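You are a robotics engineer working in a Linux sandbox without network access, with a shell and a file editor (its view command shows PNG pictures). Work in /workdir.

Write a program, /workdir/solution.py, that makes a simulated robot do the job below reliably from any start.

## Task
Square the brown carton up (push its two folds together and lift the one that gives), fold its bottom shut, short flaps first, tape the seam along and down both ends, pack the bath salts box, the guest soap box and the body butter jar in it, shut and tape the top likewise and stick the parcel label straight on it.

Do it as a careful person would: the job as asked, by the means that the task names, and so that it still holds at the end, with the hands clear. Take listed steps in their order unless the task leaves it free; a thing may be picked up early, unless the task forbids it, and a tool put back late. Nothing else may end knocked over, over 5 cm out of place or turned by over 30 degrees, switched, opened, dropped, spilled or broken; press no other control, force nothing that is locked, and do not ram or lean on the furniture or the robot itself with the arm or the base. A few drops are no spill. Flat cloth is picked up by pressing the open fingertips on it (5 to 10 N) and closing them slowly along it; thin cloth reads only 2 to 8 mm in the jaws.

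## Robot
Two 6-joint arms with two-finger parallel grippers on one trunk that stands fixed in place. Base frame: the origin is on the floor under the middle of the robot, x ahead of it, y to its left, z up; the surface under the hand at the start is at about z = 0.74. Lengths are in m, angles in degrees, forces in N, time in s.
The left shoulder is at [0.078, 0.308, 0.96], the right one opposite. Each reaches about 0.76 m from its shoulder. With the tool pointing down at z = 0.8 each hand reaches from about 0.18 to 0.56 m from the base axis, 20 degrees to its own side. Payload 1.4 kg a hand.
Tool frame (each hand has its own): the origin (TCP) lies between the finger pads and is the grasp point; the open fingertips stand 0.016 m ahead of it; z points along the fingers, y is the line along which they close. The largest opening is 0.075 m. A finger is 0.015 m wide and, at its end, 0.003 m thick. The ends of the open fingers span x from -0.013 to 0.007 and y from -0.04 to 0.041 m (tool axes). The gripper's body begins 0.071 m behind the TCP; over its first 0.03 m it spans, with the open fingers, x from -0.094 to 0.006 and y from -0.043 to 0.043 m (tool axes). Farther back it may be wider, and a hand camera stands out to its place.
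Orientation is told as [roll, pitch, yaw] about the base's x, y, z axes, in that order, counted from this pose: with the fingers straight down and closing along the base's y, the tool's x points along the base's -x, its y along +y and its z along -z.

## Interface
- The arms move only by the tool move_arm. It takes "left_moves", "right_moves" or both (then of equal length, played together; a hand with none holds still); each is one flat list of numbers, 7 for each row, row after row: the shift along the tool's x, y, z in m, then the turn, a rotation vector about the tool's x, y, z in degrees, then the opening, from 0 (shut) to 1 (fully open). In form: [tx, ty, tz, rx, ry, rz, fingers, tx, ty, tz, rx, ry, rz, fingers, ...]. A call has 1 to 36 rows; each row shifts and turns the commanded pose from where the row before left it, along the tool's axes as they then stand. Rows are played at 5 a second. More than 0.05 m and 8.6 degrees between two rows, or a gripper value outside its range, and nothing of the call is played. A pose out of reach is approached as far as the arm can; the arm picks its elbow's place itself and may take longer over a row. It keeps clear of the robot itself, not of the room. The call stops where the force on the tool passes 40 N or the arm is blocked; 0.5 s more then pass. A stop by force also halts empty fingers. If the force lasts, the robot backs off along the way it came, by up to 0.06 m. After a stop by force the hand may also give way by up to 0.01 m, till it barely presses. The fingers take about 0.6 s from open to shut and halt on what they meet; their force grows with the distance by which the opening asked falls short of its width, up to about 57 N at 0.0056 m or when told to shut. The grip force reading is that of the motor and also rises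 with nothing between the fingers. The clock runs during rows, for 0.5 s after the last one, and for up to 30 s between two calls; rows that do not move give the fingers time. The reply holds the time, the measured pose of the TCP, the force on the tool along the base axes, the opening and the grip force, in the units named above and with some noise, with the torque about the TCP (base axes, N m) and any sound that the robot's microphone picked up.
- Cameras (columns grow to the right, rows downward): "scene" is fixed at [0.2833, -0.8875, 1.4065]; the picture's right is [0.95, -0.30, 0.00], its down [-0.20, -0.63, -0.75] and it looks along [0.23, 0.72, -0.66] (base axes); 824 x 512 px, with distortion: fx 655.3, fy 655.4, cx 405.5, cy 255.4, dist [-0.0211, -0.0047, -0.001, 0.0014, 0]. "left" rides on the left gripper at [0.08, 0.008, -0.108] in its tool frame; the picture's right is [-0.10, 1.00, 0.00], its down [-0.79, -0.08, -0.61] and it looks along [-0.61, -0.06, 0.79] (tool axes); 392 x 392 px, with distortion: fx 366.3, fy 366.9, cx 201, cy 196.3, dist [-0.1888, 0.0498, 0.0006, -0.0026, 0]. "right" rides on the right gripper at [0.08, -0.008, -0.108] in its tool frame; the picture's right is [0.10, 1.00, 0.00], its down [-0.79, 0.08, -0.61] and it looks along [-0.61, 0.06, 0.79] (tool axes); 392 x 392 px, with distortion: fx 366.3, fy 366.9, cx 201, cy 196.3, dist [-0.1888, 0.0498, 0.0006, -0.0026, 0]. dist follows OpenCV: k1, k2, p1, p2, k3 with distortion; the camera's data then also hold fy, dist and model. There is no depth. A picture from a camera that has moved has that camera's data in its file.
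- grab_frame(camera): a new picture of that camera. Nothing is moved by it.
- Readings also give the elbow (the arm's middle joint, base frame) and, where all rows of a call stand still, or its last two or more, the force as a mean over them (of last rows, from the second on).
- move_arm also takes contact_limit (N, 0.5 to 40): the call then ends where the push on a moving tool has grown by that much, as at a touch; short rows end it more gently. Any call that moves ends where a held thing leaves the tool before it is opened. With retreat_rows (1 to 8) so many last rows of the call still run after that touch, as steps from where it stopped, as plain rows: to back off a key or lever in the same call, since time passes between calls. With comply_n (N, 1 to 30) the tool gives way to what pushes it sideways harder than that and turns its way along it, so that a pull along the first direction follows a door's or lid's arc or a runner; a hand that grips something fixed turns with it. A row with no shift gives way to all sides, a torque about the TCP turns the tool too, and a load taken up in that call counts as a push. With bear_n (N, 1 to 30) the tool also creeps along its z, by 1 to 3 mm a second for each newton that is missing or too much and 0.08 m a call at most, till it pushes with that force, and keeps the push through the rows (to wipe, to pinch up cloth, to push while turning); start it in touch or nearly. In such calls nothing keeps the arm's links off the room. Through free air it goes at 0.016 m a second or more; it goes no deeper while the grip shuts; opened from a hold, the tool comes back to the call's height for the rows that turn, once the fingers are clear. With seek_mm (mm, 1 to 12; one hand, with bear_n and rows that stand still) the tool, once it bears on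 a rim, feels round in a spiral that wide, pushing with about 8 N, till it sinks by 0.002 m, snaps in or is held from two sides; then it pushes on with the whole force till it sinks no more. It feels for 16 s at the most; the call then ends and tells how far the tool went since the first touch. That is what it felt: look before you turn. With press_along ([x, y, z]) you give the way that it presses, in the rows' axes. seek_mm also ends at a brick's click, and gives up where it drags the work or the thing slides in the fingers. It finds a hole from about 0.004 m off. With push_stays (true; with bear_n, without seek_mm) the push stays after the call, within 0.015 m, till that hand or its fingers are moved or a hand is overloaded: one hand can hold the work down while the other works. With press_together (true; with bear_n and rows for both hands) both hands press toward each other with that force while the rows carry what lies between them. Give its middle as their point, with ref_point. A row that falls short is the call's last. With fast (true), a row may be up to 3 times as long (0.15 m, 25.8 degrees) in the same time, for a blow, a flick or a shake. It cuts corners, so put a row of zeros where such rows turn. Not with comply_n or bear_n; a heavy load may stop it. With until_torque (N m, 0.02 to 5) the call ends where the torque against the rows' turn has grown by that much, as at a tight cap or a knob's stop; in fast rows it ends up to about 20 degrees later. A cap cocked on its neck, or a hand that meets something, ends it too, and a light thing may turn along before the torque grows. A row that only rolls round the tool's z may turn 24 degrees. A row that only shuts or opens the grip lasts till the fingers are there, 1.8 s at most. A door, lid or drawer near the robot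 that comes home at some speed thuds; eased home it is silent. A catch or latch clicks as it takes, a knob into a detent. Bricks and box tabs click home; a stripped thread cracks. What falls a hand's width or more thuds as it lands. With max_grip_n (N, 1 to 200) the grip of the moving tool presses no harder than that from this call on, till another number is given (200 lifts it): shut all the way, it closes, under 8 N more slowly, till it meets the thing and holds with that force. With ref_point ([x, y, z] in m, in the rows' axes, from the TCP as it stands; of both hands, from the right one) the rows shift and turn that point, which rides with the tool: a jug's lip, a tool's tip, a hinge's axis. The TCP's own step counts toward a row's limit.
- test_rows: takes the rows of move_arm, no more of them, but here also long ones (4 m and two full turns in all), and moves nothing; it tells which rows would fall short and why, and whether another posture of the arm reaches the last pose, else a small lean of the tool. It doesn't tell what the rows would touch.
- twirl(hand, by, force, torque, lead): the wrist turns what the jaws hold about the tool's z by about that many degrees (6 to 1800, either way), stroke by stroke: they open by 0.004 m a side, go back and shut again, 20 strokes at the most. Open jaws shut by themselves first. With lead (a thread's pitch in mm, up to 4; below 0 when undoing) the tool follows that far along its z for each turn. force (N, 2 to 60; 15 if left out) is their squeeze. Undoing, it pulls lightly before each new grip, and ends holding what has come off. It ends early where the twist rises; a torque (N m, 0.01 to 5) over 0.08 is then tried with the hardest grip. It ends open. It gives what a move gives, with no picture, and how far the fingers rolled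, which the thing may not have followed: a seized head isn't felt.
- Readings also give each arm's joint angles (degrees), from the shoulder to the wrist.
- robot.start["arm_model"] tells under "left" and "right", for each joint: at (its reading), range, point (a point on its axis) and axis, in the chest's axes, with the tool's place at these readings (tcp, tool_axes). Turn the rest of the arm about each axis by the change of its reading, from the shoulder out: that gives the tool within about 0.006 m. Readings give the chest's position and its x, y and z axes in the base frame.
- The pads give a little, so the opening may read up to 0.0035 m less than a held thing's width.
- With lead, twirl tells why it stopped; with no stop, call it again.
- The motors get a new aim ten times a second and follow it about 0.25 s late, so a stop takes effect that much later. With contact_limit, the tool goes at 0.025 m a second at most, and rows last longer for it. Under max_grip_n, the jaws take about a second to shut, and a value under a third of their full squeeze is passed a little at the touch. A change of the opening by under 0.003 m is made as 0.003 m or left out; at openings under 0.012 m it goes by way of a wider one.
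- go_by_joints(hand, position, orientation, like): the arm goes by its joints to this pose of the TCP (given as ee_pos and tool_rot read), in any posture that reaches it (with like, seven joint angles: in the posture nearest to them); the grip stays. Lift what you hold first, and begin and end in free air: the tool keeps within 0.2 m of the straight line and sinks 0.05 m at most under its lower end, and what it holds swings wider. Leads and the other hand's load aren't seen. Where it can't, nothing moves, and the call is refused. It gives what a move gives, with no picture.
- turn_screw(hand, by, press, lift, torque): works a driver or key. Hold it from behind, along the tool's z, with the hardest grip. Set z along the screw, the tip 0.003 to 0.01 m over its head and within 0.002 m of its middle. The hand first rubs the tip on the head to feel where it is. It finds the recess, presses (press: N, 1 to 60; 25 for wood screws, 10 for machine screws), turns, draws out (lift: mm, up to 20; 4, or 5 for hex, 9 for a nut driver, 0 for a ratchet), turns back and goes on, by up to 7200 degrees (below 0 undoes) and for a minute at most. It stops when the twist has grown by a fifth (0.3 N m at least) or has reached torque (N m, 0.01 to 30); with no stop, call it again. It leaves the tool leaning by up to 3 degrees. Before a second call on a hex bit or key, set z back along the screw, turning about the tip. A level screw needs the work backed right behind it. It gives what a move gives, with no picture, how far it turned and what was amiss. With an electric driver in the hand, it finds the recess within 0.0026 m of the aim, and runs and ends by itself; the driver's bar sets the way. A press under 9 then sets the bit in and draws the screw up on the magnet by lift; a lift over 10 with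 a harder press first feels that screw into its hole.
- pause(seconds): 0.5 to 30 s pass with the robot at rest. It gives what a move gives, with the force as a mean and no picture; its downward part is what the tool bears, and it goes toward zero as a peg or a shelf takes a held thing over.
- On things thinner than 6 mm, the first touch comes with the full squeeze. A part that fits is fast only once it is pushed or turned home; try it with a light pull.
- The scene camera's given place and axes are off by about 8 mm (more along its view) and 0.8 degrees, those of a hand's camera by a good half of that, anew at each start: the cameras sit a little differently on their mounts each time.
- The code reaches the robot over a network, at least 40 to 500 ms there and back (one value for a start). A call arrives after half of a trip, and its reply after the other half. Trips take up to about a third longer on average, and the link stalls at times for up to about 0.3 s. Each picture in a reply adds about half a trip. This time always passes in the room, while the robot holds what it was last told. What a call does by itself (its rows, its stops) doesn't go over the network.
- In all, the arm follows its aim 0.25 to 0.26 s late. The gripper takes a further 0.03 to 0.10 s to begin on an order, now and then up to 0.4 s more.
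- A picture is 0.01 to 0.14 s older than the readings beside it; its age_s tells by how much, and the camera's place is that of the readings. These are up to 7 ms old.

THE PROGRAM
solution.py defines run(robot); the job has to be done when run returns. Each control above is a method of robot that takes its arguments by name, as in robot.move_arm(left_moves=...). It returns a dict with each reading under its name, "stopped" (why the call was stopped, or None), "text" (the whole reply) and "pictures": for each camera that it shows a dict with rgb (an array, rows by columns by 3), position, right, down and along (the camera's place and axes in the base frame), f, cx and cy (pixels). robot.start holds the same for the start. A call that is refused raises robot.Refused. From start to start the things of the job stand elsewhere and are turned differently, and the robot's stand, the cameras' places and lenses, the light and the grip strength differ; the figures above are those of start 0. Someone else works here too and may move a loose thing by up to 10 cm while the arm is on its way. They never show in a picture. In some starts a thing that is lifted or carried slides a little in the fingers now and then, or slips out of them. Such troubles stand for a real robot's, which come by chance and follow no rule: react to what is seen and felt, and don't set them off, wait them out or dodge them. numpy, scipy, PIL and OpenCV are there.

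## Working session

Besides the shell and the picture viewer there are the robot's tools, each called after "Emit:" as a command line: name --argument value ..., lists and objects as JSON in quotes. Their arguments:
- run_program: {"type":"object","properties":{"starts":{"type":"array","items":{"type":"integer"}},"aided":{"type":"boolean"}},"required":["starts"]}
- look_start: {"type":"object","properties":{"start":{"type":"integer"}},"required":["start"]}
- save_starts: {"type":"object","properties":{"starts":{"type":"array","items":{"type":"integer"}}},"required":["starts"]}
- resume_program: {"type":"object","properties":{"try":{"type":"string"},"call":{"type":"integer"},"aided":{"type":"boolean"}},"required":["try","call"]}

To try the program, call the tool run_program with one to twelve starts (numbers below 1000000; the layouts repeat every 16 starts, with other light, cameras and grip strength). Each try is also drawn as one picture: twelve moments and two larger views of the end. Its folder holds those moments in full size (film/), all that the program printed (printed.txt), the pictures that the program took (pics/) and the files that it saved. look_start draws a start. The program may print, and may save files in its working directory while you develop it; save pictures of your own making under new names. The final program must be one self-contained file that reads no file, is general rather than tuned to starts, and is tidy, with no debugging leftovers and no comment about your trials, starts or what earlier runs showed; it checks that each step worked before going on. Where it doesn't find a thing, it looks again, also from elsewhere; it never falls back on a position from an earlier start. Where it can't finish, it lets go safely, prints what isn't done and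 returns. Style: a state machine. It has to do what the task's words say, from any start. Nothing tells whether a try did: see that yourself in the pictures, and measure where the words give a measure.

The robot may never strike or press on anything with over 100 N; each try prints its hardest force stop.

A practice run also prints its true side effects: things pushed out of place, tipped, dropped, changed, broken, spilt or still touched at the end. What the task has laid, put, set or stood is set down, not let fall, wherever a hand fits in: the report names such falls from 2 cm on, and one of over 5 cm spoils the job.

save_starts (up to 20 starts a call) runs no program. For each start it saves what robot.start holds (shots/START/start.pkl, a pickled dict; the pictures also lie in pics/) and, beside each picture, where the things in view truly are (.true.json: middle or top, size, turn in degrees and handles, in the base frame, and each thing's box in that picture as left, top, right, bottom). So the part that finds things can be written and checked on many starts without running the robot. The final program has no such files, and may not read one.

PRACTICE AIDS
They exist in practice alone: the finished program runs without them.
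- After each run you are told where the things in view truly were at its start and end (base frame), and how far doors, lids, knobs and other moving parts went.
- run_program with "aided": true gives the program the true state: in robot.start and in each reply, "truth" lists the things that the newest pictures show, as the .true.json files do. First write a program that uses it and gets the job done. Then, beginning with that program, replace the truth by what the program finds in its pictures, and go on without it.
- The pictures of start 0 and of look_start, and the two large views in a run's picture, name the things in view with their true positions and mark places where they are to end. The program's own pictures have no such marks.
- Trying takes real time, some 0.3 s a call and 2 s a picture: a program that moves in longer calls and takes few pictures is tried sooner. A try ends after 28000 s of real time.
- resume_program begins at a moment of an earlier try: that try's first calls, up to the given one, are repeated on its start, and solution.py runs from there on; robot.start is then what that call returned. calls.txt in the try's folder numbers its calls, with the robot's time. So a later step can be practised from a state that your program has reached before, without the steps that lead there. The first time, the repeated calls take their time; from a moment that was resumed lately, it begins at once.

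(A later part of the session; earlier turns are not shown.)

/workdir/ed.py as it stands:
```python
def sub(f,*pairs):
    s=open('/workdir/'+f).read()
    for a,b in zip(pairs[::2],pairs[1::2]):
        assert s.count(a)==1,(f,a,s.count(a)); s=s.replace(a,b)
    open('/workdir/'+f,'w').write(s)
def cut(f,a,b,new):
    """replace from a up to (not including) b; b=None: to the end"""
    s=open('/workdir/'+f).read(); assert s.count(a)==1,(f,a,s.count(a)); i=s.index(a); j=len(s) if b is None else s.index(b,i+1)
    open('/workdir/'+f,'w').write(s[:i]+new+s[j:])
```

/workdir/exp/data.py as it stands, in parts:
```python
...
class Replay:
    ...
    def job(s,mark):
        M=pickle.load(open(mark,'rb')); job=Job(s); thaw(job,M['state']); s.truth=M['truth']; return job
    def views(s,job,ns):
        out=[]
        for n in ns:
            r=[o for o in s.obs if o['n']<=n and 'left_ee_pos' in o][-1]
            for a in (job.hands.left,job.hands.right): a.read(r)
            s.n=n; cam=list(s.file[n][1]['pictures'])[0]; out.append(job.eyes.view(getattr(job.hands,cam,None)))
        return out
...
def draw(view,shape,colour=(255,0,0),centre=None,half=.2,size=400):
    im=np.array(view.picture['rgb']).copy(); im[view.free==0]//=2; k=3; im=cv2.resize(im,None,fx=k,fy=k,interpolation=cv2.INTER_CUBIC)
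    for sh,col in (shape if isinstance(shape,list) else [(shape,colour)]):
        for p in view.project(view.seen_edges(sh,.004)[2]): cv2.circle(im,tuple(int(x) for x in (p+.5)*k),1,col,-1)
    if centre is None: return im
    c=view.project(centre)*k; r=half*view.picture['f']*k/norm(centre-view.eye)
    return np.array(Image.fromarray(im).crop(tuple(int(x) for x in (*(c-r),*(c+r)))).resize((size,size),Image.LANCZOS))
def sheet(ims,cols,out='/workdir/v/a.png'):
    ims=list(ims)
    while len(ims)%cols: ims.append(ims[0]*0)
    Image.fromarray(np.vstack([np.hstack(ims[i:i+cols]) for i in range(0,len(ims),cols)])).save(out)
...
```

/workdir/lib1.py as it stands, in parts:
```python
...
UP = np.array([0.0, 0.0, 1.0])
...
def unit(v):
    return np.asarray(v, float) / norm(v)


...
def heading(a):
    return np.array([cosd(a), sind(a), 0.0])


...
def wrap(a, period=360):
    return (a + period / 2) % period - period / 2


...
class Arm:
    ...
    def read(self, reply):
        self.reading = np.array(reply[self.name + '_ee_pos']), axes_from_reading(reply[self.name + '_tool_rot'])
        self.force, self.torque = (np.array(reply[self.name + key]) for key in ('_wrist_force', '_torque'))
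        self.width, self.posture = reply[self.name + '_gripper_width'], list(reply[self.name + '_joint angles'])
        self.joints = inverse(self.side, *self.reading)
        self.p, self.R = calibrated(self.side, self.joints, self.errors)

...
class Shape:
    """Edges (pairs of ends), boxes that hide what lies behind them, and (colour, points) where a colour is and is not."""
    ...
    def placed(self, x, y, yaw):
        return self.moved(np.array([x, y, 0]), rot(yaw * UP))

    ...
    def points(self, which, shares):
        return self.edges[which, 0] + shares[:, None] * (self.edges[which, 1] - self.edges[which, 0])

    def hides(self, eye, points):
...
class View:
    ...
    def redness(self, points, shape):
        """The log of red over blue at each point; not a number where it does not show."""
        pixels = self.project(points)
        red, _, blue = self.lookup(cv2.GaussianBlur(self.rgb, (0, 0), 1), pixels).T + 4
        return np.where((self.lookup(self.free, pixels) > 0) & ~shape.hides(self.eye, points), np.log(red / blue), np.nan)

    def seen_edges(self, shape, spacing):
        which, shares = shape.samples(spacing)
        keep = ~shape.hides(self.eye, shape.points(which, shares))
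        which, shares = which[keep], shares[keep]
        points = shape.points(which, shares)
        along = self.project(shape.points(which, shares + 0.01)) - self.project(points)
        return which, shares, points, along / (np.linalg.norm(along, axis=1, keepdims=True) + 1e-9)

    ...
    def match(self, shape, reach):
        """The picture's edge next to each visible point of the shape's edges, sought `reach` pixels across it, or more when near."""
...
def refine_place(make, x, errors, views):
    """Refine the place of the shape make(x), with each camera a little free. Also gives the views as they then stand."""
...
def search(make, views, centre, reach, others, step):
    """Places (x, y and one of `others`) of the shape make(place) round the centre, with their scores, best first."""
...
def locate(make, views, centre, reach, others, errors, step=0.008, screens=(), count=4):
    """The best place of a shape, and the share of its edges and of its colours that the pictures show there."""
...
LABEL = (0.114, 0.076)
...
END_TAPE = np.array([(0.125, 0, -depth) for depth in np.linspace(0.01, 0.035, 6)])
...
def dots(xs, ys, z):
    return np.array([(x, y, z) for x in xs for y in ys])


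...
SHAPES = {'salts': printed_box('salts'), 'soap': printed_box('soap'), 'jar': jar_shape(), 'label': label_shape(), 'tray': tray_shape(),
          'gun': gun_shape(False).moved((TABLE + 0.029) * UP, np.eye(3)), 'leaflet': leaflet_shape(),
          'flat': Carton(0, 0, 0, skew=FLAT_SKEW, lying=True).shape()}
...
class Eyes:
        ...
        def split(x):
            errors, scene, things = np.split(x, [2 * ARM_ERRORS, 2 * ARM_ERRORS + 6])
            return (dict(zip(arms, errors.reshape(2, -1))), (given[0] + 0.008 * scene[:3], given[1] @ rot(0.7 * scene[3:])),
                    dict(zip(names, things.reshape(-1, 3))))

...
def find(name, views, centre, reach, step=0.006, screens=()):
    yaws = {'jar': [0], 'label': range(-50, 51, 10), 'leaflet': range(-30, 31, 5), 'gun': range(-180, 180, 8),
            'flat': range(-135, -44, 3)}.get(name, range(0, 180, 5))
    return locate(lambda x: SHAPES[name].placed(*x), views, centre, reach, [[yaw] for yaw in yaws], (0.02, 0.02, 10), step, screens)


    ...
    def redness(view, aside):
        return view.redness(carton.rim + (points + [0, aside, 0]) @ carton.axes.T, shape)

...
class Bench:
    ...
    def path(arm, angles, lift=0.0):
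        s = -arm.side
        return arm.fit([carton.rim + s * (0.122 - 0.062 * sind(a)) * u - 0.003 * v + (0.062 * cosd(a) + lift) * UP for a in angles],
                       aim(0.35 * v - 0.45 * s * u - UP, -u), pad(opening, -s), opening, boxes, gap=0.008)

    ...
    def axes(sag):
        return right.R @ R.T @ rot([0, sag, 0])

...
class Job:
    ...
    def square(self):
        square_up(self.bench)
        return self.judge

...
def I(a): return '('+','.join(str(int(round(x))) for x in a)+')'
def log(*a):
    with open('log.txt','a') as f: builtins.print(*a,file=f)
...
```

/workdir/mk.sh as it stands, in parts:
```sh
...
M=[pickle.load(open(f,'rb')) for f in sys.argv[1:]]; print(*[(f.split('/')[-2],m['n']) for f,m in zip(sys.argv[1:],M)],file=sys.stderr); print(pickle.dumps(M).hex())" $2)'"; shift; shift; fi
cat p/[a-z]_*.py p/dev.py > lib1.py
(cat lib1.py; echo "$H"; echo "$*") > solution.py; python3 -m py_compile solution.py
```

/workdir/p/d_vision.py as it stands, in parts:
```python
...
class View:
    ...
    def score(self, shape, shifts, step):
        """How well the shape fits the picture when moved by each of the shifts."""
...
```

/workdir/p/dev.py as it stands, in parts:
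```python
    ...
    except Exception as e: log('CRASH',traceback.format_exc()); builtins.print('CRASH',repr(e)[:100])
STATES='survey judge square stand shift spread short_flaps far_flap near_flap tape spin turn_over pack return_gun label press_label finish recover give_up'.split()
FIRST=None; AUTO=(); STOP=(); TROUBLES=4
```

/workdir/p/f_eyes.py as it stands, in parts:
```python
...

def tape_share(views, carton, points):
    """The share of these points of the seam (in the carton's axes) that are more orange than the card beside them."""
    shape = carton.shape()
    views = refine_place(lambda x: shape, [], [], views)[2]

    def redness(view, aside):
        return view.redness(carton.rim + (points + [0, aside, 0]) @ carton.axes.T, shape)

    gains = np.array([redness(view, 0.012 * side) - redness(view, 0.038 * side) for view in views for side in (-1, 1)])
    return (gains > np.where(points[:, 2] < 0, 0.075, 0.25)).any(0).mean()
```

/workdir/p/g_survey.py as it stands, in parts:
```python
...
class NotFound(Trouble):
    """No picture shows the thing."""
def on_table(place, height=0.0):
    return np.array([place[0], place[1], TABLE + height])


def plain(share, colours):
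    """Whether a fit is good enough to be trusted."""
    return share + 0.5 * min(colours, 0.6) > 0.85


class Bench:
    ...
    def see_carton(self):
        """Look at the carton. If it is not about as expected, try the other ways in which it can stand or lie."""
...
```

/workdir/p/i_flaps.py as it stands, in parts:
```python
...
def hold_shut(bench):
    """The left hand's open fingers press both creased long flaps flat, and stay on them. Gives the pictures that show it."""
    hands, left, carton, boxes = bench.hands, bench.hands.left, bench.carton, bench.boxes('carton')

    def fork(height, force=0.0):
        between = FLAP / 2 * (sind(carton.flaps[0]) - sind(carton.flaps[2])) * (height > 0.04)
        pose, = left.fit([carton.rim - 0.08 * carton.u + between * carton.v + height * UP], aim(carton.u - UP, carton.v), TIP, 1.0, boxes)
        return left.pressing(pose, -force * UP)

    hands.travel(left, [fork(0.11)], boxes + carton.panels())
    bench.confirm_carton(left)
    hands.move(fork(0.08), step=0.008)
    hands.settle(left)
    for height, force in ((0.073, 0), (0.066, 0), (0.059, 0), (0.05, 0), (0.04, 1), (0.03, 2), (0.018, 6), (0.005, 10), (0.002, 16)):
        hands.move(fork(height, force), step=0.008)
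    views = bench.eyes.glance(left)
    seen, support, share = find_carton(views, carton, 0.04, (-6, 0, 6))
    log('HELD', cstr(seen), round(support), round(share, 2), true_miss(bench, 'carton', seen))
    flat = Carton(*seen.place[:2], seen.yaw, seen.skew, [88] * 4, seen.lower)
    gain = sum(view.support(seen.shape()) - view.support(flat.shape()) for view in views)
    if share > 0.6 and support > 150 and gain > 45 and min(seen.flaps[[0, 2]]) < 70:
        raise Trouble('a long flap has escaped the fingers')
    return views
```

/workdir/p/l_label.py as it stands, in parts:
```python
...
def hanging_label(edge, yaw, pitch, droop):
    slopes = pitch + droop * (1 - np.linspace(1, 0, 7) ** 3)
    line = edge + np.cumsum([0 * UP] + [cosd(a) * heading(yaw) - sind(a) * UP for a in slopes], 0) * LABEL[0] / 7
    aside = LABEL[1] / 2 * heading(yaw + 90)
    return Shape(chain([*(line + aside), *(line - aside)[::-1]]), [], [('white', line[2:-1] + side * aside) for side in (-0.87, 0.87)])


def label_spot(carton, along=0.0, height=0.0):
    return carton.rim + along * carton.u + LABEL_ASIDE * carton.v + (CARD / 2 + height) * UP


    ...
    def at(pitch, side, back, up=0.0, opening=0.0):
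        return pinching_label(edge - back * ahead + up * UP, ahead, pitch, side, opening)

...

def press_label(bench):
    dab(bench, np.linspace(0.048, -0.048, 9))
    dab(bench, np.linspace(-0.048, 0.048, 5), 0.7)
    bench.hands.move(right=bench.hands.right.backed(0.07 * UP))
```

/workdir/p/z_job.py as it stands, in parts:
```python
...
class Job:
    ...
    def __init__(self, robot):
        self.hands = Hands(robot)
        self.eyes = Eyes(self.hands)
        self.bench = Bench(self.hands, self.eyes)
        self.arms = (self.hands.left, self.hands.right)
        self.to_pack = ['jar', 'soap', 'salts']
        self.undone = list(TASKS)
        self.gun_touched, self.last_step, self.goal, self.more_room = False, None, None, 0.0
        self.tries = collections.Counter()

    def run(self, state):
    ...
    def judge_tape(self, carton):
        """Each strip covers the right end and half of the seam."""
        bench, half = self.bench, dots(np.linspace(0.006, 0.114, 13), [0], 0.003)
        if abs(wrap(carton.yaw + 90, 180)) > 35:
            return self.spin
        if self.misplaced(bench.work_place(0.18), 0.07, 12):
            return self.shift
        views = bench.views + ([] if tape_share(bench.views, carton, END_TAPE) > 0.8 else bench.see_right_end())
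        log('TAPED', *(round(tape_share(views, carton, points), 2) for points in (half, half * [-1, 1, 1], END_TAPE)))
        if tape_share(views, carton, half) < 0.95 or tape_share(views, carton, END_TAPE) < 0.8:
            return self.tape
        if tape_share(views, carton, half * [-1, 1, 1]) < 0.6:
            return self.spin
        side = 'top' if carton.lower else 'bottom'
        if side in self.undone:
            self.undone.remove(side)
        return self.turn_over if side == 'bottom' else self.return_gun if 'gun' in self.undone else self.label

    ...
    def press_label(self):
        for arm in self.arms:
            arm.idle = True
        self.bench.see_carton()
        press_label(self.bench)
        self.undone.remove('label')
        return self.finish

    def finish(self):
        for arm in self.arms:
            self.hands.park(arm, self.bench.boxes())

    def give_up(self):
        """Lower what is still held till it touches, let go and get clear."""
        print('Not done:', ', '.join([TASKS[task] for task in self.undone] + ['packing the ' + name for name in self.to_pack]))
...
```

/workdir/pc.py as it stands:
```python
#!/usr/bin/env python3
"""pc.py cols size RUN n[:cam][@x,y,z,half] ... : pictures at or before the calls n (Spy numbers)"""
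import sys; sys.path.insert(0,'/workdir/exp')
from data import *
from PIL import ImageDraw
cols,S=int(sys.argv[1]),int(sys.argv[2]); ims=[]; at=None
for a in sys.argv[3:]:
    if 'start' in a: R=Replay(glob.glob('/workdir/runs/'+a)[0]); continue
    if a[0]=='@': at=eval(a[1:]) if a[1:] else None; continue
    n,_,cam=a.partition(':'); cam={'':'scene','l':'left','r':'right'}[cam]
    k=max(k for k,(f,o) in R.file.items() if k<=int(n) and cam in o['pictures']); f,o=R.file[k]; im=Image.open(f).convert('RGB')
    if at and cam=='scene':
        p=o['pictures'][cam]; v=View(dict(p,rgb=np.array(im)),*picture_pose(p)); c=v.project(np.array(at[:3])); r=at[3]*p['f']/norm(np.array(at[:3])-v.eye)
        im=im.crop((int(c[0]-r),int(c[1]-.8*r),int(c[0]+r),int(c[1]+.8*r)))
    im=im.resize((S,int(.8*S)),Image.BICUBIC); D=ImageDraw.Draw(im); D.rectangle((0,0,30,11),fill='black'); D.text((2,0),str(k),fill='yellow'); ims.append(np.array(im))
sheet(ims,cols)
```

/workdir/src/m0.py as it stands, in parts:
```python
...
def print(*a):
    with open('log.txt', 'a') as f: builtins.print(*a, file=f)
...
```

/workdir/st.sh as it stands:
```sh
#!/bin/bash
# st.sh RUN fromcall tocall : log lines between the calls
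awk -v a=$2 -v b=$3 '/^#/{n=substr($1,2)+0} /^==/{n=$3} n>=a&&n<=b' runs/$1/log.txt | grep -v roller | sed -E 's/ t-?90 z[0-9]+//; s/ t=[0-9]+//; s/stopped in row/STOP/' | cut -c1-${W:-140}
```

```bash
cd /workdir && cat > exp/te.py <<'E'
"""end-tape gains at each judge"""
from data import *
import re
ims=[]
for d in sorted(sum((glob.glob('/workdir/runs/'+a) for a in sys.argv[1:]),[])):
    R=Replay(d); B=open(d+'/log.txt').read().split('== ')
    for blk,nx in zip(B,B[1:]):
        if 'TAPED' not in blk: continue
        n0=int(blk.split()[1]); n1=int(nx.split()[1]); job=R.job(glob.glob(d+f'/mark_{n1:04d}-*.pkl')[0]); c=job.bench.carton
        ks=[k for k in sorted(R.file) if n0<k<=n1]; views=R.views(job,ks); t=re.search(r'TAPED (.*)',blk)[1]
        shape=c.shape(); views=refine_place(lambda x:shape,[],[],views)[2]
        red=lambda v,a:v.redness(c.rim+(END_TAPE+[0,a,0])@c.axes.T,shape)
        g=[[np.nanmedian(red(v,.012*s)-red(v,.038*s)) for s in (-1,1)] for v in views]
        print(d[-7:],n0,t,*[(v.arm.name[0] if v.arm else 's')+I(np.nan_to_num(x,nan=-.99)*100) for v,x in zip(views,np.array(g)) if not np.isnan(x).all()])
        if t.endswith(('0.83','0.17')) and len(ims)<4: ims+=[draw(v,Shape([[c.rim,c.rim+.001]]),centre=c.rim+.11*c.u,half=.1,size=300) for v,x in zip(views,np.array(g)) if not np.isnan(x).all()]
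sheet(ims,4)
E
python3 -W ignore exp/te.py "122*" | awk '{printf "%s;  ", $0; if(NR%2==0)print ""}' | sed 's/start//g'
```

```text
19 314 1.0 0.54 1.0 s(54,53) r(-18,-99);  19 354 0.54 1.0 0.0 s(1,0) r(3,0) r(2,0) r(1,0);  
19 431 1.0 1.0 1.0 s(58,54) r(2,2);  19 793 1.0 0.54 1.0 s(54,55) r(-2,-12);  
19 833 0.54 1.0 0.0 s(0,0) r(-1,2) r(1,0) r(1,-2);  19 910 1.0 1.0 1.0 s(54,50) r(-45,-99);  
19 939 1.0 1.0 1.0 s(55,52) r(-6,-10);  20 318 1.0 0.54 1.0 s(50,47) r(22,26);  
20 358 0.54 1.0 0.0 s(1,-1) r(0,1) r(2,0);  20 432 1.0 1.0 1.0 s(52,49);  
20 787 1.0 0.54 1.0 s(44,43);  20 827 0.54 1.0 0.17 s(1,1) r(0,0) r(0,-1);  
20 902 1.0 1.0 1.0 s(42,38);  20 931 1.0 1.0 1.0 s(39,39) r(-25,-20);  
22 310 1.0 0.54 1.0 r(12,-99);  22 350 0.54 1.0 0.0 r(3,-99) r(2,-1) r(0,0);  
22 428 1.0 1.0 1.0 r(18,16) r(46,43) r(27,34);  22 866 1.0 0.54 1.0 r(51,47) r(71,63);  
22 913 0.54 1.0 0.0 r(-2,1) r(1,-1) r(0,-1);  22 989 1.0 1.0 1.0 r(44,42) r(78,71);  
22 1025 1.0 1.0 1.0 r(4,9) r(25,28) r(60,56);  23 310 1.0 0.54 1.0 s(54,50) r(32,39);  
23 350 0.54 1.0 0.0 s(1,0) r(1,-99) r(0,1) r(1,1);  23 425 1.0 1.0 1.0 s(51,47) r(45,50);  
23 760 1.0 0.54 1.0 s(52,49) r(3,13);  23 800 0.54 1.0 0.0 s(0,-1) r(-1,-2) r(1,0) r(2,-1);  
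23 876 1.0 1.0 1.0 s(52,46);  23 905 1.0 1.0 1.0 s(52,47) r(1,-3);  
24 342 1.0 0.54 1.0 s(58,56);  24 382 0.54 1.0 0.0 s(0,0) r(3,-99) r(0,0) r(-1,0);  
24 458 1.0 1.0 1.0 s(62,57) r(17,25);  24 836 1.0 0.54 1.0 s(56,53) r(-32,-36);  
24 876 0.62 1.0 0.0 s(0,-1) r(1,-2) r(2,-1);  24 952 1.0 1.0 1.0 s(54,50) r(29,-99);  
24 981 1.0 1.0 1.0 s(54,51) r(-6,-5);  25 311 1.0 0.54 1.0 r(32,32) r(29,27);  
25 358 0.54 1.0 0.0 r(-2,-99) r(2,0) r(1,0);  25 432 1.0 1.0 1.0 r(40,34) r(49,46);  
25 781 1.0 0.77 1.0 r(52,49) r(58,46);  25 798 1.0 0.62 1.0 r(-15,-28) r(30,30) r(56,51);  
26 316 1.0 0.54 1.0 s(-99,46) r(11,8);  26 359 0.54 1.0 0.0 s(0,0) r(0,0) r(0,0);  
26 412 0.54 1.0 0.0 s(-99,0) r(0,-99) r(1,0) r(1,1);  26 481 0.54 1.0 0.0 s(0,0) r(1,0) r(2,0);  
26 557 1.0 1.0 1.0 s(45,43) r(55,-99);  26 914 1.0 0.54 1.0 s(46,40);  
26 954 0.54 1.0 0.17 s(0,0) r(2,1) r(0,-1);  26 1030 1.0 1.0 1.0 s(40,35);  
26 1059 1.0 1.0 1.0 s(40,36);  28 329 1.0 0.54 1.0 s(43,38);  
28 369 0.54 1.0 0.0 s(-99,1) r(-99,1) r(2,0) r(0,-1);  28 445 1.0 1.0 1.0 s(42,38) r(6,16);  
28 761 1.0 0.54 1.0 s(43,35);  28 801 0.54 1.0 0.0 s(-1,1) r(1,-1) r(0,0);  
28 876 1.0 1.0 1.0 s(34,30) r(4,6);  28 905 1.0 1.0 1.0 s(33,29) r(2,8);  
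29 361 0.69 0.38 1.0 s(57,56) r(-3,-99);  29 448 1.0 0.54 1.0 s(59,58) r(-99,26);  
29 488 0.54 1.0 0.0 s(1,-1) r(0,1) r(0,1);  29 565 1.0 1.0 1.0 s(53,51) r(6,12);  
29 922 1.0 0.54 1.0 s(57,54);  29 962 0.54 1.0 0.17 s(0,-1) r(0,0) r(0,-1);  
29 1038 1.0 1.0 1.0 s(49,47);  29 1067 1.0 1.0 1.0 s(49,47) r(15,16);  
30 313 1.0 0.54 1.0 r(15,-99);  30 353 0.54 1.0 0.0 r(0,-99) r(0,-1) r(1,0);  
30 430 1.0 1.0 1.0 r(13,-99);  30 766 1.0 0.54 1.0 r(61,57) r(53,52);  
30 813 0.54 1.0 0.83 r(14,-99);  30 883 1.0 1.0 1.0 r(58,55) r(46,38);  
30 919 1.0 1.0 1.0 r(12,17);  
```

View /workdir/v/a.png

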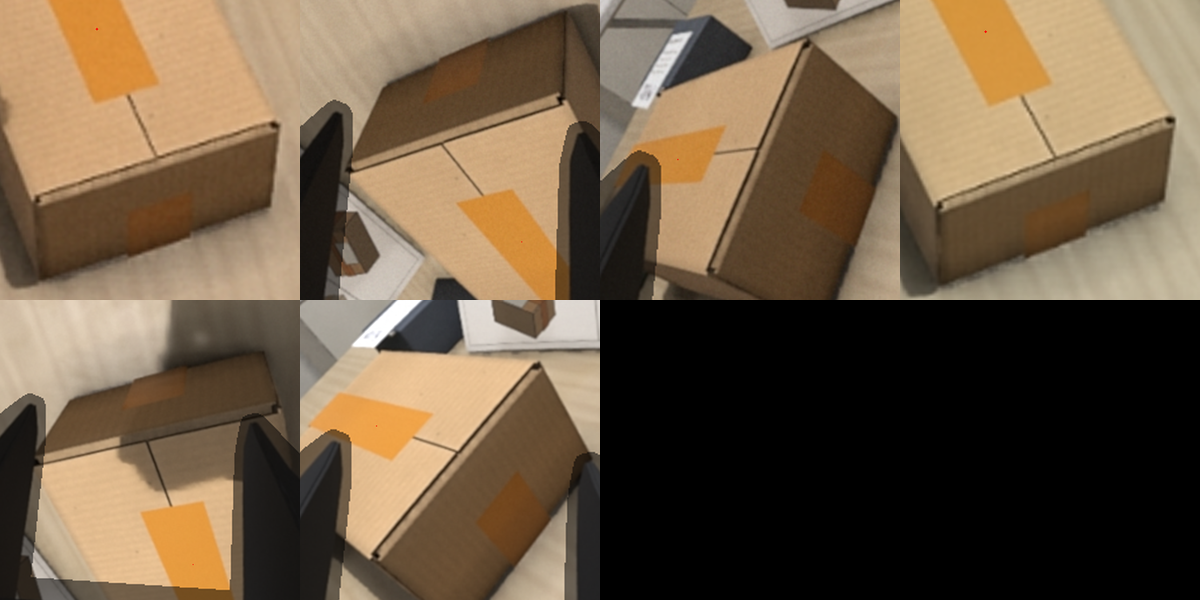

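```bash
cd /workdir && python3 -W ignore pc.py 3 330 122_start25 @0.474,-0.258,0.84,0.17 790 791 792 793 794 896 2>&1 | tail -2; ls runs/122_start25/pics | tail -3; sed -n 1,157p p/f_eyes.py | grep -n "def \|facing"
```

```text
892_left.png
930_scene.json
930_scene.png
6:def picture_pose(picture):
12:    def __init__(self, hands):
20:    def camera(self, arm, p, R):
23:    def view(self, arm=None):
35:    def viewpoints(self, arm, target, boxes, distances=(0.33, 0.5), lowest=45, facing=UP):
40:        axes = axes[axes[:, :, 2] @ facing < -0.5]
47:    def go_to(self, arm, joints, boxes):
53:    def look(self, target, boxes, arms, spread=(0.1, 0.12, 0.05), **options):
73:    def glance(self, *arms):
77:    def views_round(self, arm, targets, boxes, **options):
93:    def fit_mount(self, arm, views):
102:    def calibrate(self, views, places, rough=False):
106:        def split(x):
111:        def model(x):
116:        def prior(x):
140:def together(places):
144:def line_up(name, place, view):
152:def showing(views, place, least=0.5):
```

View /workdir/v/a.png

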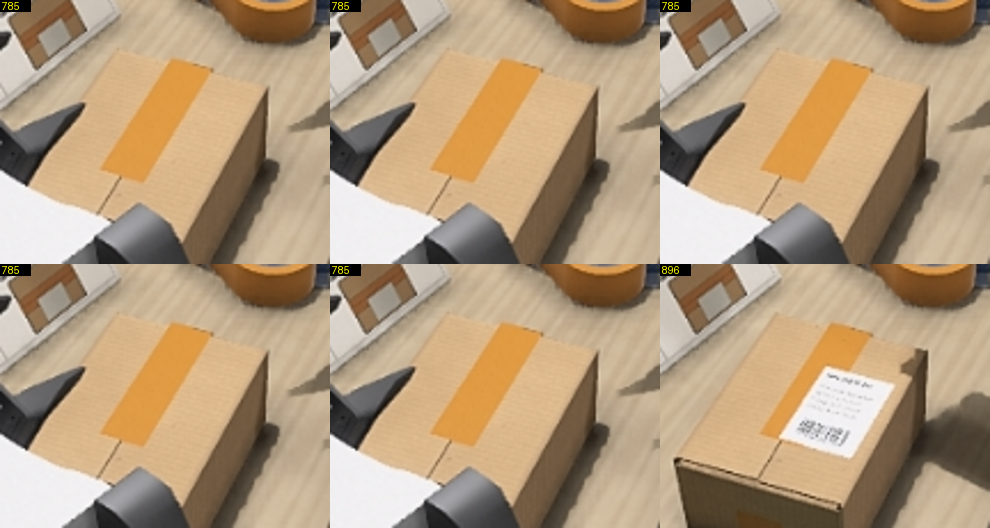

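```bash
cd /workdir && cat > /tmp/e.py <<'E'
from ed import *
cut('p/f_eyes.py','def tape_share',None,'''def tape_share(views, carton, points):
    """The share of these points of the seam (in the carton's axes) that are more orange than the card beside them."""
    shape, on_end, taped = carton.shape(), points[0, 2] < 0, np.zeros(len(points), bool)
    for view, side in itertools.product(refine_place(lambda x: shape, [], [], views)[2], (-1, 1)):
        tape, card = (view.redness(carton.rim + (points + [0, side * aside, 0]) @ carton.axes.T, shape) for aside in (0.012, 0.038))
        facing = unit(view.eye - carton.rim - carton.axes @ points[0]) @ (carton.u if on_end else UP)
        if facing > 0.25 and not np.isnan(card).all():
            taped |= (tape - card > (0.13 if on_end else 0.25)) & (card > np.nanmax(card) - 0.25)
    return taped.mean()


''')
sub('p/z_job.py','''        """Each strip covers the right end and half of the seam."""
        bench, half = self.bench, dots(np.linspace(0.006, 0.114, 13), [0], 0.003)
        if abs(wrap(carton.yaw + 90, 180)) > 35:
            return self.spin
''','''        """Each strip covers the right end and over half of the seam; the carton is spun round for the second."""
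        bench, half = self.bench, dots(np.linspace(0.006, 0.114, 13), [0], 0.003)
        side = 'top' if carton.lower else 'bottom'
        if abs(wrap(carton.yaw + 90, 180)) > 35:
            self.spun = self.begun
            return self.spin
''','''        if tape_share(views, carton, half * [-1, 1, 1]) < 0.6:
            return self.spin
        side = 'top' if carton.lower else 'bottom'
''','''        self.begun = side
        if self.spun != side or tape_share(views, carton, half * [-1, 1, 1]) < 0.6:
            return self.spin
''','''        self.tries = collections.Counter()
''','''        self.begun = self.spun = None  # the side last seen with a strip on it, and the one spun round since
        self.tries = collections.Counter()
''','''        press_label(self.bench)
        self.undone.remove('label')
        return self.finish
''','''        press_label(self.bench)
        return self.check_label

    def check_label(self):
        self.bench.see_carton()
        if abs(label_askew(self.bench)) > 5:
            return self.give_up
        self.undone.remove('label')
        return self.finish
''')
sub('p/l_label.py','''def press_label(bench):''','''def label_askew(bench):
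    """By how much the label lies askew on the carton that was just looked at."""
    carton, edge = bench.carton, label_spot(bench.carton, -LABEL[0] / 2)
    found, *quality = locate(lambda x: hanging_label([*x[:2], edge[2]], x[2], 0, 0), bench.views, edge, 0.05,
                             [[carton.yaw + turn] for turn in range(-30, 31, 3)], (0.01, 0.01, 8), 0.004)
    log('ASKEW', I((found[:2] - edge[:2]) * 1000), round(found[2] - carton.yaw, 1), np.round(quality, 2))
    if not plain(*quality):
        raise NotFound('the label does not show on the carton')
    return found[2] - carton.yaw


def press_label(bench):''')
sub('p/i_flaps.py',"if share > 0.6 and support > 150 and gain > 45 and min","if not carton.shut and share > 0.6 and support > 150 and gain > 45 and min")
sub('p/dev.py','press_label finish','press_label check_label finish')
E
PYTHONPATH=. python3 /tmp/e.py; ./mk.sh "TROUBLES=6"; cat > exp/te2.py <<'E'
from data import *
import re
C=collections.Counter(); half=dots(np.linspace(0.006,0.114,13),[0],0.003)
for d in sorted(sum((glob.glob('/workdir/runs/'+a) for a in sys.argv[1:]),[])):
    R=Replay(d); B=open(d+'/log.txt').read().split('== ')
    for blk,nx in zip(B,B[1:]):
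        n0=int(blk.split()[1]) if blk else 0; n1=int(nx.split()[1])
        if 'TAPED' in blk:
            job=R.job(glob.glob(d+f'/mark_{n1:04d}-*.pkl')[0]); c=job.bench.carton; views=R.views(job,[k for k in sorted(R.file) if n0<k<=n1])
            C[re.search(r'TAPED (.*)',blk)[1]+' -> '+' '.join(str(round(tape_share(views,c,p),2)) for p in (half,half*[-1,1,1],END_TAPE))]+=1
        if blk.startswith('press_label'):
            job=R.job(glob.glob(d+f'/mark_{n1:04d}-*.pkl')[0]); job.bench.views=R.views(job,[k for k in sorted(R.file) if n0<k][:3]); lib1.log=lambda *a:print(d[-7:],*a)
            try: label_askew(job.bench)
            except Trouble as e: print(e)
for k in sorted(C): print(C[k],k)
E
python3 -W ignore exp/te2.py "122*"; W=150 ./st.sh 122_start29 225 300 | grep -v "^#"; awk '/^== tape 3[0-1]/,/^== judge 361/' runs/122_start29/log.txt | grep "roller\|INHAND\|^==" | cut -c1-90
```

```text
start19 ASKEW (0,1) -0.2 [0.95 0.97]
start20 ASKEW (-4,-1) -1.3 [1. 1.]
start22 ASKEW (-1,-3) -1.6 [0.96 1.  ]
start23 ASKEW (-3,-3) -0.6 [0.92 1.  ]
start24 ASKEW (1,-1) -0.3 [0.94 1.  ]
start25 ASKEW (1,2) -1.3 [0.87 1.  ]
start26 ASKEW (-3,-4) 0.8 [0.94 1.  ]
start28 ASKEW (-3,-1) -0.2 [0.91 1.  ]
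start29 ASKEW (-2,-2) -0.4 [0.89 1.  ]
start30 ASKEW (-3,3) -1.2 [0.91 1.  ]
16 0.54 1.0 0.0 -> 0.54 1.0 0.0
3 0.54 1.0 0.17 -> 0.54 1.0 0.0
1 0.54 1.0 0.83 -> 0.54 1.0 0.0
1 0.62 1.0 0.0 -> 0.62 1.0 0.0
1 0.69 0.38 1.0 -> 0.69 0.38 1.0
2 1.0 0.54 1.0 -> 1.0 0.54 0.0
17 1.0 0.54 1.0 -> 1.0 0.54 1.0
1 1.0 0.62 1.0 -> 1.0 0.54 1.0
1 1.0 0.77 1.0 -> 1.0 0.54 1.0
1 1.0 1.0 1.0 -> 1.0 1.0 0.0
27 1.0 1.0 1.0 -> 1.0 1.0 1.0
== judge 229
CARTON legs(494,-269,-91,89)(46,87,37,87) 548 0.82 miss(1,1,0,-1)(0,0,0,0)
== tape 235
SEE gun 0 (-34,-98,-48) [0.71 0.29] miss(217,-112,-31) tilt0
PRINT tape: the gun is out of reach
== recover 240
== judge 240
CARTON legs(494,-270,-91,89)(46,85,37,87) 583 0.81 miss(1,0,0,-1)(0,-1,0,0)
== tape 246
SEE gun 0 (-17,-15,-10) [0.68 0.28] miss(200,-127,-42) tilt0
SEE gun 0 (30,58,30) [0.61 0.28] miss(247,-54,-2) tilt0
SEE gun 0 (-219,110,-148) [0.87 0.8 ] miss(-2,-2,0) tilt0
SEE gun 0 (3,11,-5) [0.67 0.7 ] miss(1,9,-4) tilt0
move_gun 0 10 0 (0,-42,0) (364,-736,21)
CONFIRM gun (-3,-12,5) [0.82 0.83] miss(-2,-3,1) tilt0
PRINT tape: the gun has been moved
== recover 270
== judge 272
CARTON legs(494,-269,-91,90)(46,86,37,88) 600 0.8 miss(1,0,0,0)(0,0,0,0)
== tape 278
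SEE gun 0 (0,1,-1) [0.92 0.93] miss(-2,-1,0) tilt0
move_gun 0 10 0 (0,-42,0) (364,-736,21)
CONFIRM gun (1,4,-2) [0.81 0.83] miss(-1,2,-1) tilt0
gunwidth 0.0218
== tape 297
SEE gun 0 (1,4,1) [0.92 0.97] miss(0,0,0) tilt0
```

```bash
cd /workdir && grep -h "^RES" runs/122*/log.txt | cut -c1-60; grep -h "^SEE" runs/11[0-9]*/log.txt runs/12*/log.txt | python3 -c "
import sys,re,collections
D=collections.defaultdict(list)
for l in sys.stdin:
    m=re.match(r'SEE (\w+) (\d) \S+ \[\s*([\d.]+)\s+([\d.]+)\s*\] miss\((-?\d+),(-?\d+)',l)
    if m: D[m[1],m[2]!='0',abs(int(m[5]))+abs(int(m[6]))>25].append((float(m[4]),float(m[3])))
for k in sorted(D): v=sorted(D[k]); print(k,len(v),v[-6:] if k[2] else v[:6])
"; sed -i 's/118_start28/122_start29/' /tmp/q.py; cat > /tmp/q.py <<'E'
import sys; sys.path.insert(0,'/workdir/exp')
from data import *
R=Replay('/workdir/runs/122_start29'); job=R.job(sorted(glob.glob(R.d+'/mark_*-square.pkl'))[0]); b=job.bench
ks=[k for k in sorted(R.file) if 33<k<52]; views=R.views(job,ks); f=b.carton; c=f.place+(.085+.31)*heading(f.yaw)-[.05,0,0]; print(c,b.places['gun']); ims=[]
for k,v in zip(ks,views):
    p,*q=find('gun',[v],c,.22,.012); print(k,v.arm and v.arm.name,I(p*[1000,1000,1]),np.round(q,2))
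E
python3 -W ignore /tmp/q.py; awk '/^== tape 297/,/^== judge 361/' runs/122_start29/log.txt | grep "roller\|INHAND\|^==" | cut -c1-90
```

```text
RES gun(-11,-4,0) salts(-5,-2,-1) soap(-4,-2,-1) jar(-4,-1,0
RES gun(-12,-2,0) salts(-13,-1,0) soap(-13,-1,0) jar(-13,-1,
RES gun(7,4,1) salts(3,4,1) soap(2,4,1) jar(3,4,0) label(2,4
RES gun(7,-2,2) salts(-2,1,1) soap(-1,0,1) jar(-1,1,0) label
RES gun(1,-3,1) salts(3,-3,-1) soap(3,-1,-1) jar(2,-2,0) lab
RES gun(-16,-5,0) salts(-5,-7,-1) soap(-4,-4,-1) jar(-6,-4,0
RES gun(2,2,1) salts(1,2,0) soap(1,3,0) jar(1,2,0) label(0,2
RES gun(-15,-8,0) salts(-4,-8,-1) soap(-3,-6,-1) jar(-5,-7,0
RES gun(261,-9,17) salts(4,4,0) soap(4,3,-1) jar(5,4,0) labe
RES gun(1,6,1) salts(-8,7,1) soap(-9,5,1) jar(-7,6,0) label(
('gun', False, False) 170 [(0.53, 0.93), (0.66, 0.69), (0.68, 0.97), (0.69, 0.77), (0.7, 0.67), (0.7, 0.88)]
('gun', False, True) 20 [(0.33, 0.44), (0.33, 0.62), (0.37, 0.61), (0.38, 0.6), (0.4, 0.59), (0.61, 0.66)]
('gun', True, False) 28 [(0.41, 0.38), (0.42, 0.38), (0.42, 0.39), (0.43, 0.33), (0.43, 0.35), (0.44, 0.36)]
('gun', True, True) 8 [(0.0, 0.68), (0.0, 0.98), (0.57, 0.37), (0.57, 0.37), (0.59, 0.4), (0.61, 0.36)]
('jar', False, False) 37 [(0.14, 0.97), (0.29, 0.97), (0.3, 1.0), (0.32, 0.97), (0.36, 0.94), (0.38, 0.94)]
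('label', False, False) 21 [(0.64, 1.0), (0.65, 1.0), (0.67, 1.0), (0.68, 1.0), (0.7, 1.0), (0.72, 1.0)]
('salts', False, False) 52 [(0.4, 0.78), (0.5, 0.96), (0.66, 0.7), (0.66, 0.79), (0.72, 0.78), (0.72, 0.86)]
('soap', False, False) 43 [(0.39, 0.8), (0.52, 0.93), (0.61, 0.94), (0.63, 0.78), (0.66, 0.83), (0.7, 0.92)]
[ 0.5515 -0.6674  0.74  ] [  0.7101  -0.6535 173.295 ]
35 right (634,-467,67) [0.29 0.  ]
38 right (676,-753,125) [0.75 0.42]
41 right (708,-692,156) [0.78 0.65]
45 right (676,-577,-148) [0.64 0.44]
48 right (667,-762,118) [0.64 0.31]
== tape 297 t=620
INHAND -0.5 -10 [0.7  0.24]
   roller (133,-2,-57) true(135,-11,-62) lean 46 pitch 0 age 0 0.0
   roller (132,2,-38) true(136,-10,-44) lean 43 pitch 0 age 0 0.0
   roller (132,1,-17) true(135,-8,-22) lean 44 pitch 1 age 0 0.0
   roller (132,0,-3) true(135,-11,-8) lean 42 pitch 0 age 0 0.0
   roller (132,-1,-1) true(135,-11,-6) lean 42 pitch 0 age 0 0.0
   roller (131,0,3) true(135,-11,-2) lean 42 pitch 0 age 0 0.0
   roller (124,-3,12) true(128,-13,8) lean 44 pitch -0 age 0 0.0
   roller (124,-4,15) true(128,-13,10) lean 43 pitch -0 age 0 0.0
   roller (124,-4,19) true(128,-15,13) lean 43 pitch -1 age 0 0.0
   roller (112,-10,30) true(115,-20,27) lean 47 pitch -2 age 0 0.0
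   roller (95,-6,20) true(96,-17,18) lean 41 pitch -1 age 0 2
   roller (108,0,14) true(108,-8,13) lean 33 pitch 1 age 0 7
   roller (103,0,14) true(104,-10,14) lean 28 pitch 1 age 0 7.0
   roller (73,-2,14) true(74,-9,14) lean 26 pitch 1 age 0 7.0
   roller (30,-6,12) true(30,-13,14) lean 24 pitch -0 age 0 8.9
   roller (-12,-5,12) true(-12,-15,13) lean 22 pitch -1 age 0 7.0
   roller (-49,1,12) true(-50,-8,13) lean 21 pitch -0 age 0 7.0
== judge 361 t=737
```

```bash
cd /workdir && cat > /tmp/q.py <<'E'
import sys; sys.path.insert(0,'/workdir/exp')
from data import *
import time
R=Replay('/workdir/runs/122_start29'); job=R.job(sorted(glob.glob(R.d+'/mark_*-square.pkl'))[0]); b=job.bench
views=R.views(job,[38,41,45,48]); hub=on_table(b.places['gun'])+.09*heading(b.places['gun'][2]); ims=[]
for step in (.012,.009,.006):
    t=time.time(); p,*q=find('gun',views,hub,.2,step); print(I(p*[1000,1000,1]),np.round(q,2),round(time.time()-t,1))
ims=[cv2.resize(draw(v,SHAPES['gun'].placed(*p)),(280,280),interpolation=cv2.INTER_AREA) for v in views]
for n0,n1 in ((235,239),(246,262)):
    ks=[k for k in sorted(R.file) if n0<k<=n1]; print(ks)
    for i in range(0,len(ks),2):
        views=R.views(job,ks[i:i+2]); p,*q=find('gun',views,hub,.2,.008); print(I(p*[1000,1000,1]),np.round(q,2))
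        if len(ims)<8: ims+=[cv2.resize(draw(v,SHAPES['gun'].placed(*p)),(280,280),interpolation=cv2.INTER_AREA) for v in views if v.arm]
sheet(ims[:8],4)
E
python3 -W ignore /tmp/q.py
```

```text
(709,-694,155) [0.64 0.39] 2.1
(460,-640,-24) [0.95 0.97] 3.0
(460,-638,-25) [0.87 0.99] 6.7
[238, 239]
(458,-639,-24) [0.95 0.93]
[249, 250, 253, 254, 257, 258, 261, 262]
(675,-753,125) [0.65 0.27]
(709,-682,160) [0.62 0.29]
(676,-752,125) [0.7  0.28]
(606,-791,88) [0.81 0.52]
```

View /workdir/v/a.png

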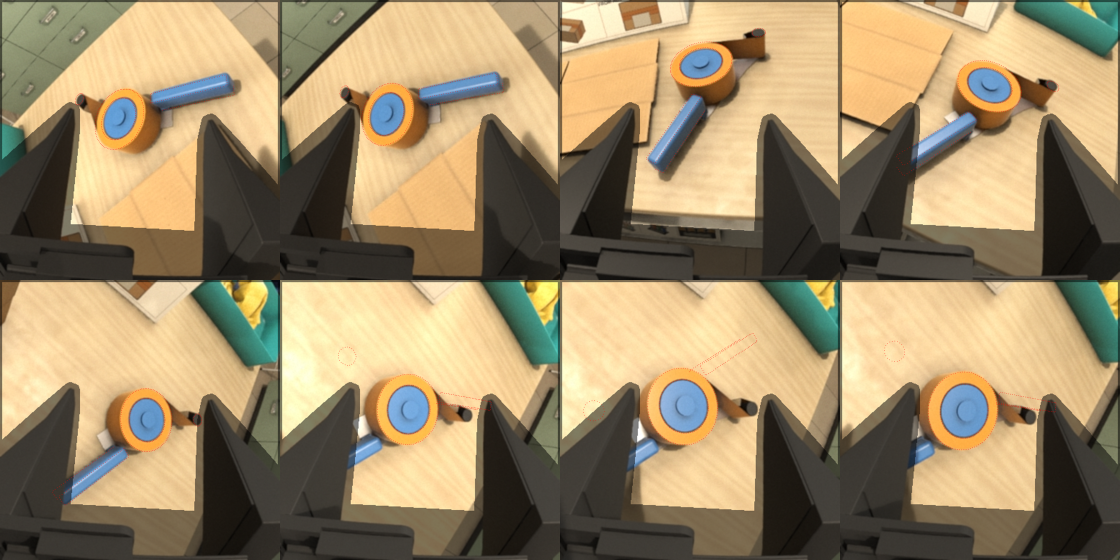

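```bash
cd /workdir && cat > /tmp/q2.py <<'E'
import sys; sys.path.insert(0,'/workdir/exp')
from data import *
R=Replay('/workdir/runs/122_start29'); job=R.job(sorted(glob.glob(R.d+'/mark_*-square.pkl'))[0]); b=job.bench
hub=on_table(b.places['gun'])+.09*heading(b.places['gun'][2]); mk=lambda x:SHAPES['gun'].placed(*x)
for ks,step in (([38,41,45,48],.012),([249,250],.008),([257,258],.008)):
    views=R.views(job,ks)
    for s,x in search(mk,views,hub,.2,[[y] for y in range(-180,180,8)],step)[:4]+[(0,np.array([.459,-.639,-24]))]:
        y,sh,vs=refine_place(mk,x,(.02,.02,10),views); print(round(s),I(x*[1000,1000,1]),'->',I(y*[1000,1000,1]),round(sh,2),round(sum(v.score(mk(y),np.zeros((1,3)),.003)[0] for v in vs)),'coarse',round(sum(v.score(mk(y),np.zeros((1,3)),step)[0] for v in vs)))
E
python3 -W ignore /tmp/q2.py; sed -n 1,58p p/d_vision.py | grep -n "def hides" -A16
```

```text
698 (705,-691,156) -> (709,-694,155) 0.64 183 coarse 664
657 (693,-727,140) -> (695,-728,139) 0.65 180 coarse 646
649 (705,-715,148) -> (701,-716,145) 0.65 182 coarse 649
647 (705,-619,-172) -> (703,-620,-171) 0.62 177 coarse 665
0 (459,-639,-24) -> (460,-639,-24) 0.96 408 coarse 1009
92 (709,-675,164) -> (708,-685,159) 0.57 51 coarse 98
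90 (677,-755,124) -> (675,-753,125) 0.65 56 coarse 108
89 (701,-707,148) -> (703,-707,149) 0.57 50 coarse 96
89 (685,-739,132) -> (683,-744,130) 0.6 51 coarse 99
0 (459,-639,-24) -> (458,-639,-24) 0.96 109 coarse 181
101 (685,-739,132) -> (684,-742,131) 0.62 75 coarse 98
100 (677,-755,124) -> (676,-752,125) 0.7 87 coarse 113
96 (709,-691,156) -> (706,-696,154) 0.6 76 coarse 100
95 (485,-747,28) -> (482,-744,26) 0.67 55 coarse 105
0 (459,-639,-24) -> (458,-639,-24) 0.97 102 coarse 171
44:    def hides(self, eye, points):
45-        hidden = np.zeros(len(points), bool)
46-        for box in self.solids:
47-            start, rays = (eye - box.centre) @ box.axes, (points - eye) @ box.axes + 1e-9
48-            crossings = (np.array([-1, 1])[:, None, None] * np.maximum(box.half - 0.0008, 2e-4) - start) / rays
49-            enters, leaves = crossings.min(0).max(1), crossings.max(0).min(1)
50-            hidden |= (enters < leaves) & (enters < 0.998) & (leaves > 0)
51-        return hidden
52-
53-
54-class View:
55-    def __init__(self, picture, eye, axes):
56-        self.picture, self.eye, self.axes, self.arm = picture, eye, axes, None
57-        self.rgb = cv2.GaussianBlur(np.asarray(picture['rgb'], np.float32), (0, 0), 0.7)
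58-        self.tone = np.sqrt(self.rgb + 10)
```

```bash
cd /workdir && cat > /tmp/q2.py <<'E'
import sys; sys.path.insert(0,'/workdir/exp')
from data import *
R=Replay('/workdir/runs/122_start29'); job=R.job(sorted(glob.glob(R.d+'/mark_*-square.pkl'))[0]); b=job.bench
hub=on_table(b.places['gun'])+.09*heading(b.places['gun'][2]); mk=lambda x:SHAPES['gun'].placed(*x)
for ks,step in (([38,41,45,48],.012),([249,250],.008)):
    views=R.views(job,ks)
    for c in (hub,np.array([.55,-.64]),np.array([.459,-.639])):
        print([(round(s),I(x*[1000,1000,1])) for y in (-28,-24,-20) for s,x in search(mk,views,c,.2,[[y]],step)[:1]])
        sh=mk([*c[:2],-24]); print('  ',[[int((~sh.hides(v.eye,sp)).sum()) for _,sp in sh.spots]+[len(v.seen_edges(sh,2*step)[0])] for v in views])
E
python3 -W ignore /tmp/q2.py
```

```text
[(626, '(465,-631,-28)'), (638, '(465,-643,-24)'), (613, '(453,-643,-20)')]
   [[11, 20, 5, 81], [11, 20, 5, 81], [11, 20, 5, 81], [11, 20, 5, 81]]
[(580, '(466,-628,-28)'), (780, '(454,-640,-24)'), (617, '(454,-652,-20)')]
   [[11, 20, 5, 81], [11, 20, 5, 81], [11, 20, 5, 81], [11, 20, 5, 81]]
[(779, '(459,-627,-28)'), (986, '(459,-639,-24)'), (796, '(459,-651,-20)')]
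   [[11, 20, 5, 81], [11, 20, 5, 81], [11, 20, 5, 81], [11, 20, 5, 81]]
[(89, '(461,-635,-28)'), (109, '(453,-635,-24)'), (85, '(453,-651,-20)')]
   [[11, 20, 5, 93], [11, 20, 5, 93]]
[(96, '(462,-632,-28)'), (143, '(454,-640,-24)'), (111, '(454,-648,-20)')]
   [[11, 20, 5, 92], [11, 20, 5, 93]]
[(133, '(459,-631,-28)'), (169, '(459,-639,-24)'), (110, '(459,-647,-20)')]
   [[11, 20, 5, 93], [11, 20, 5, 92]]
```

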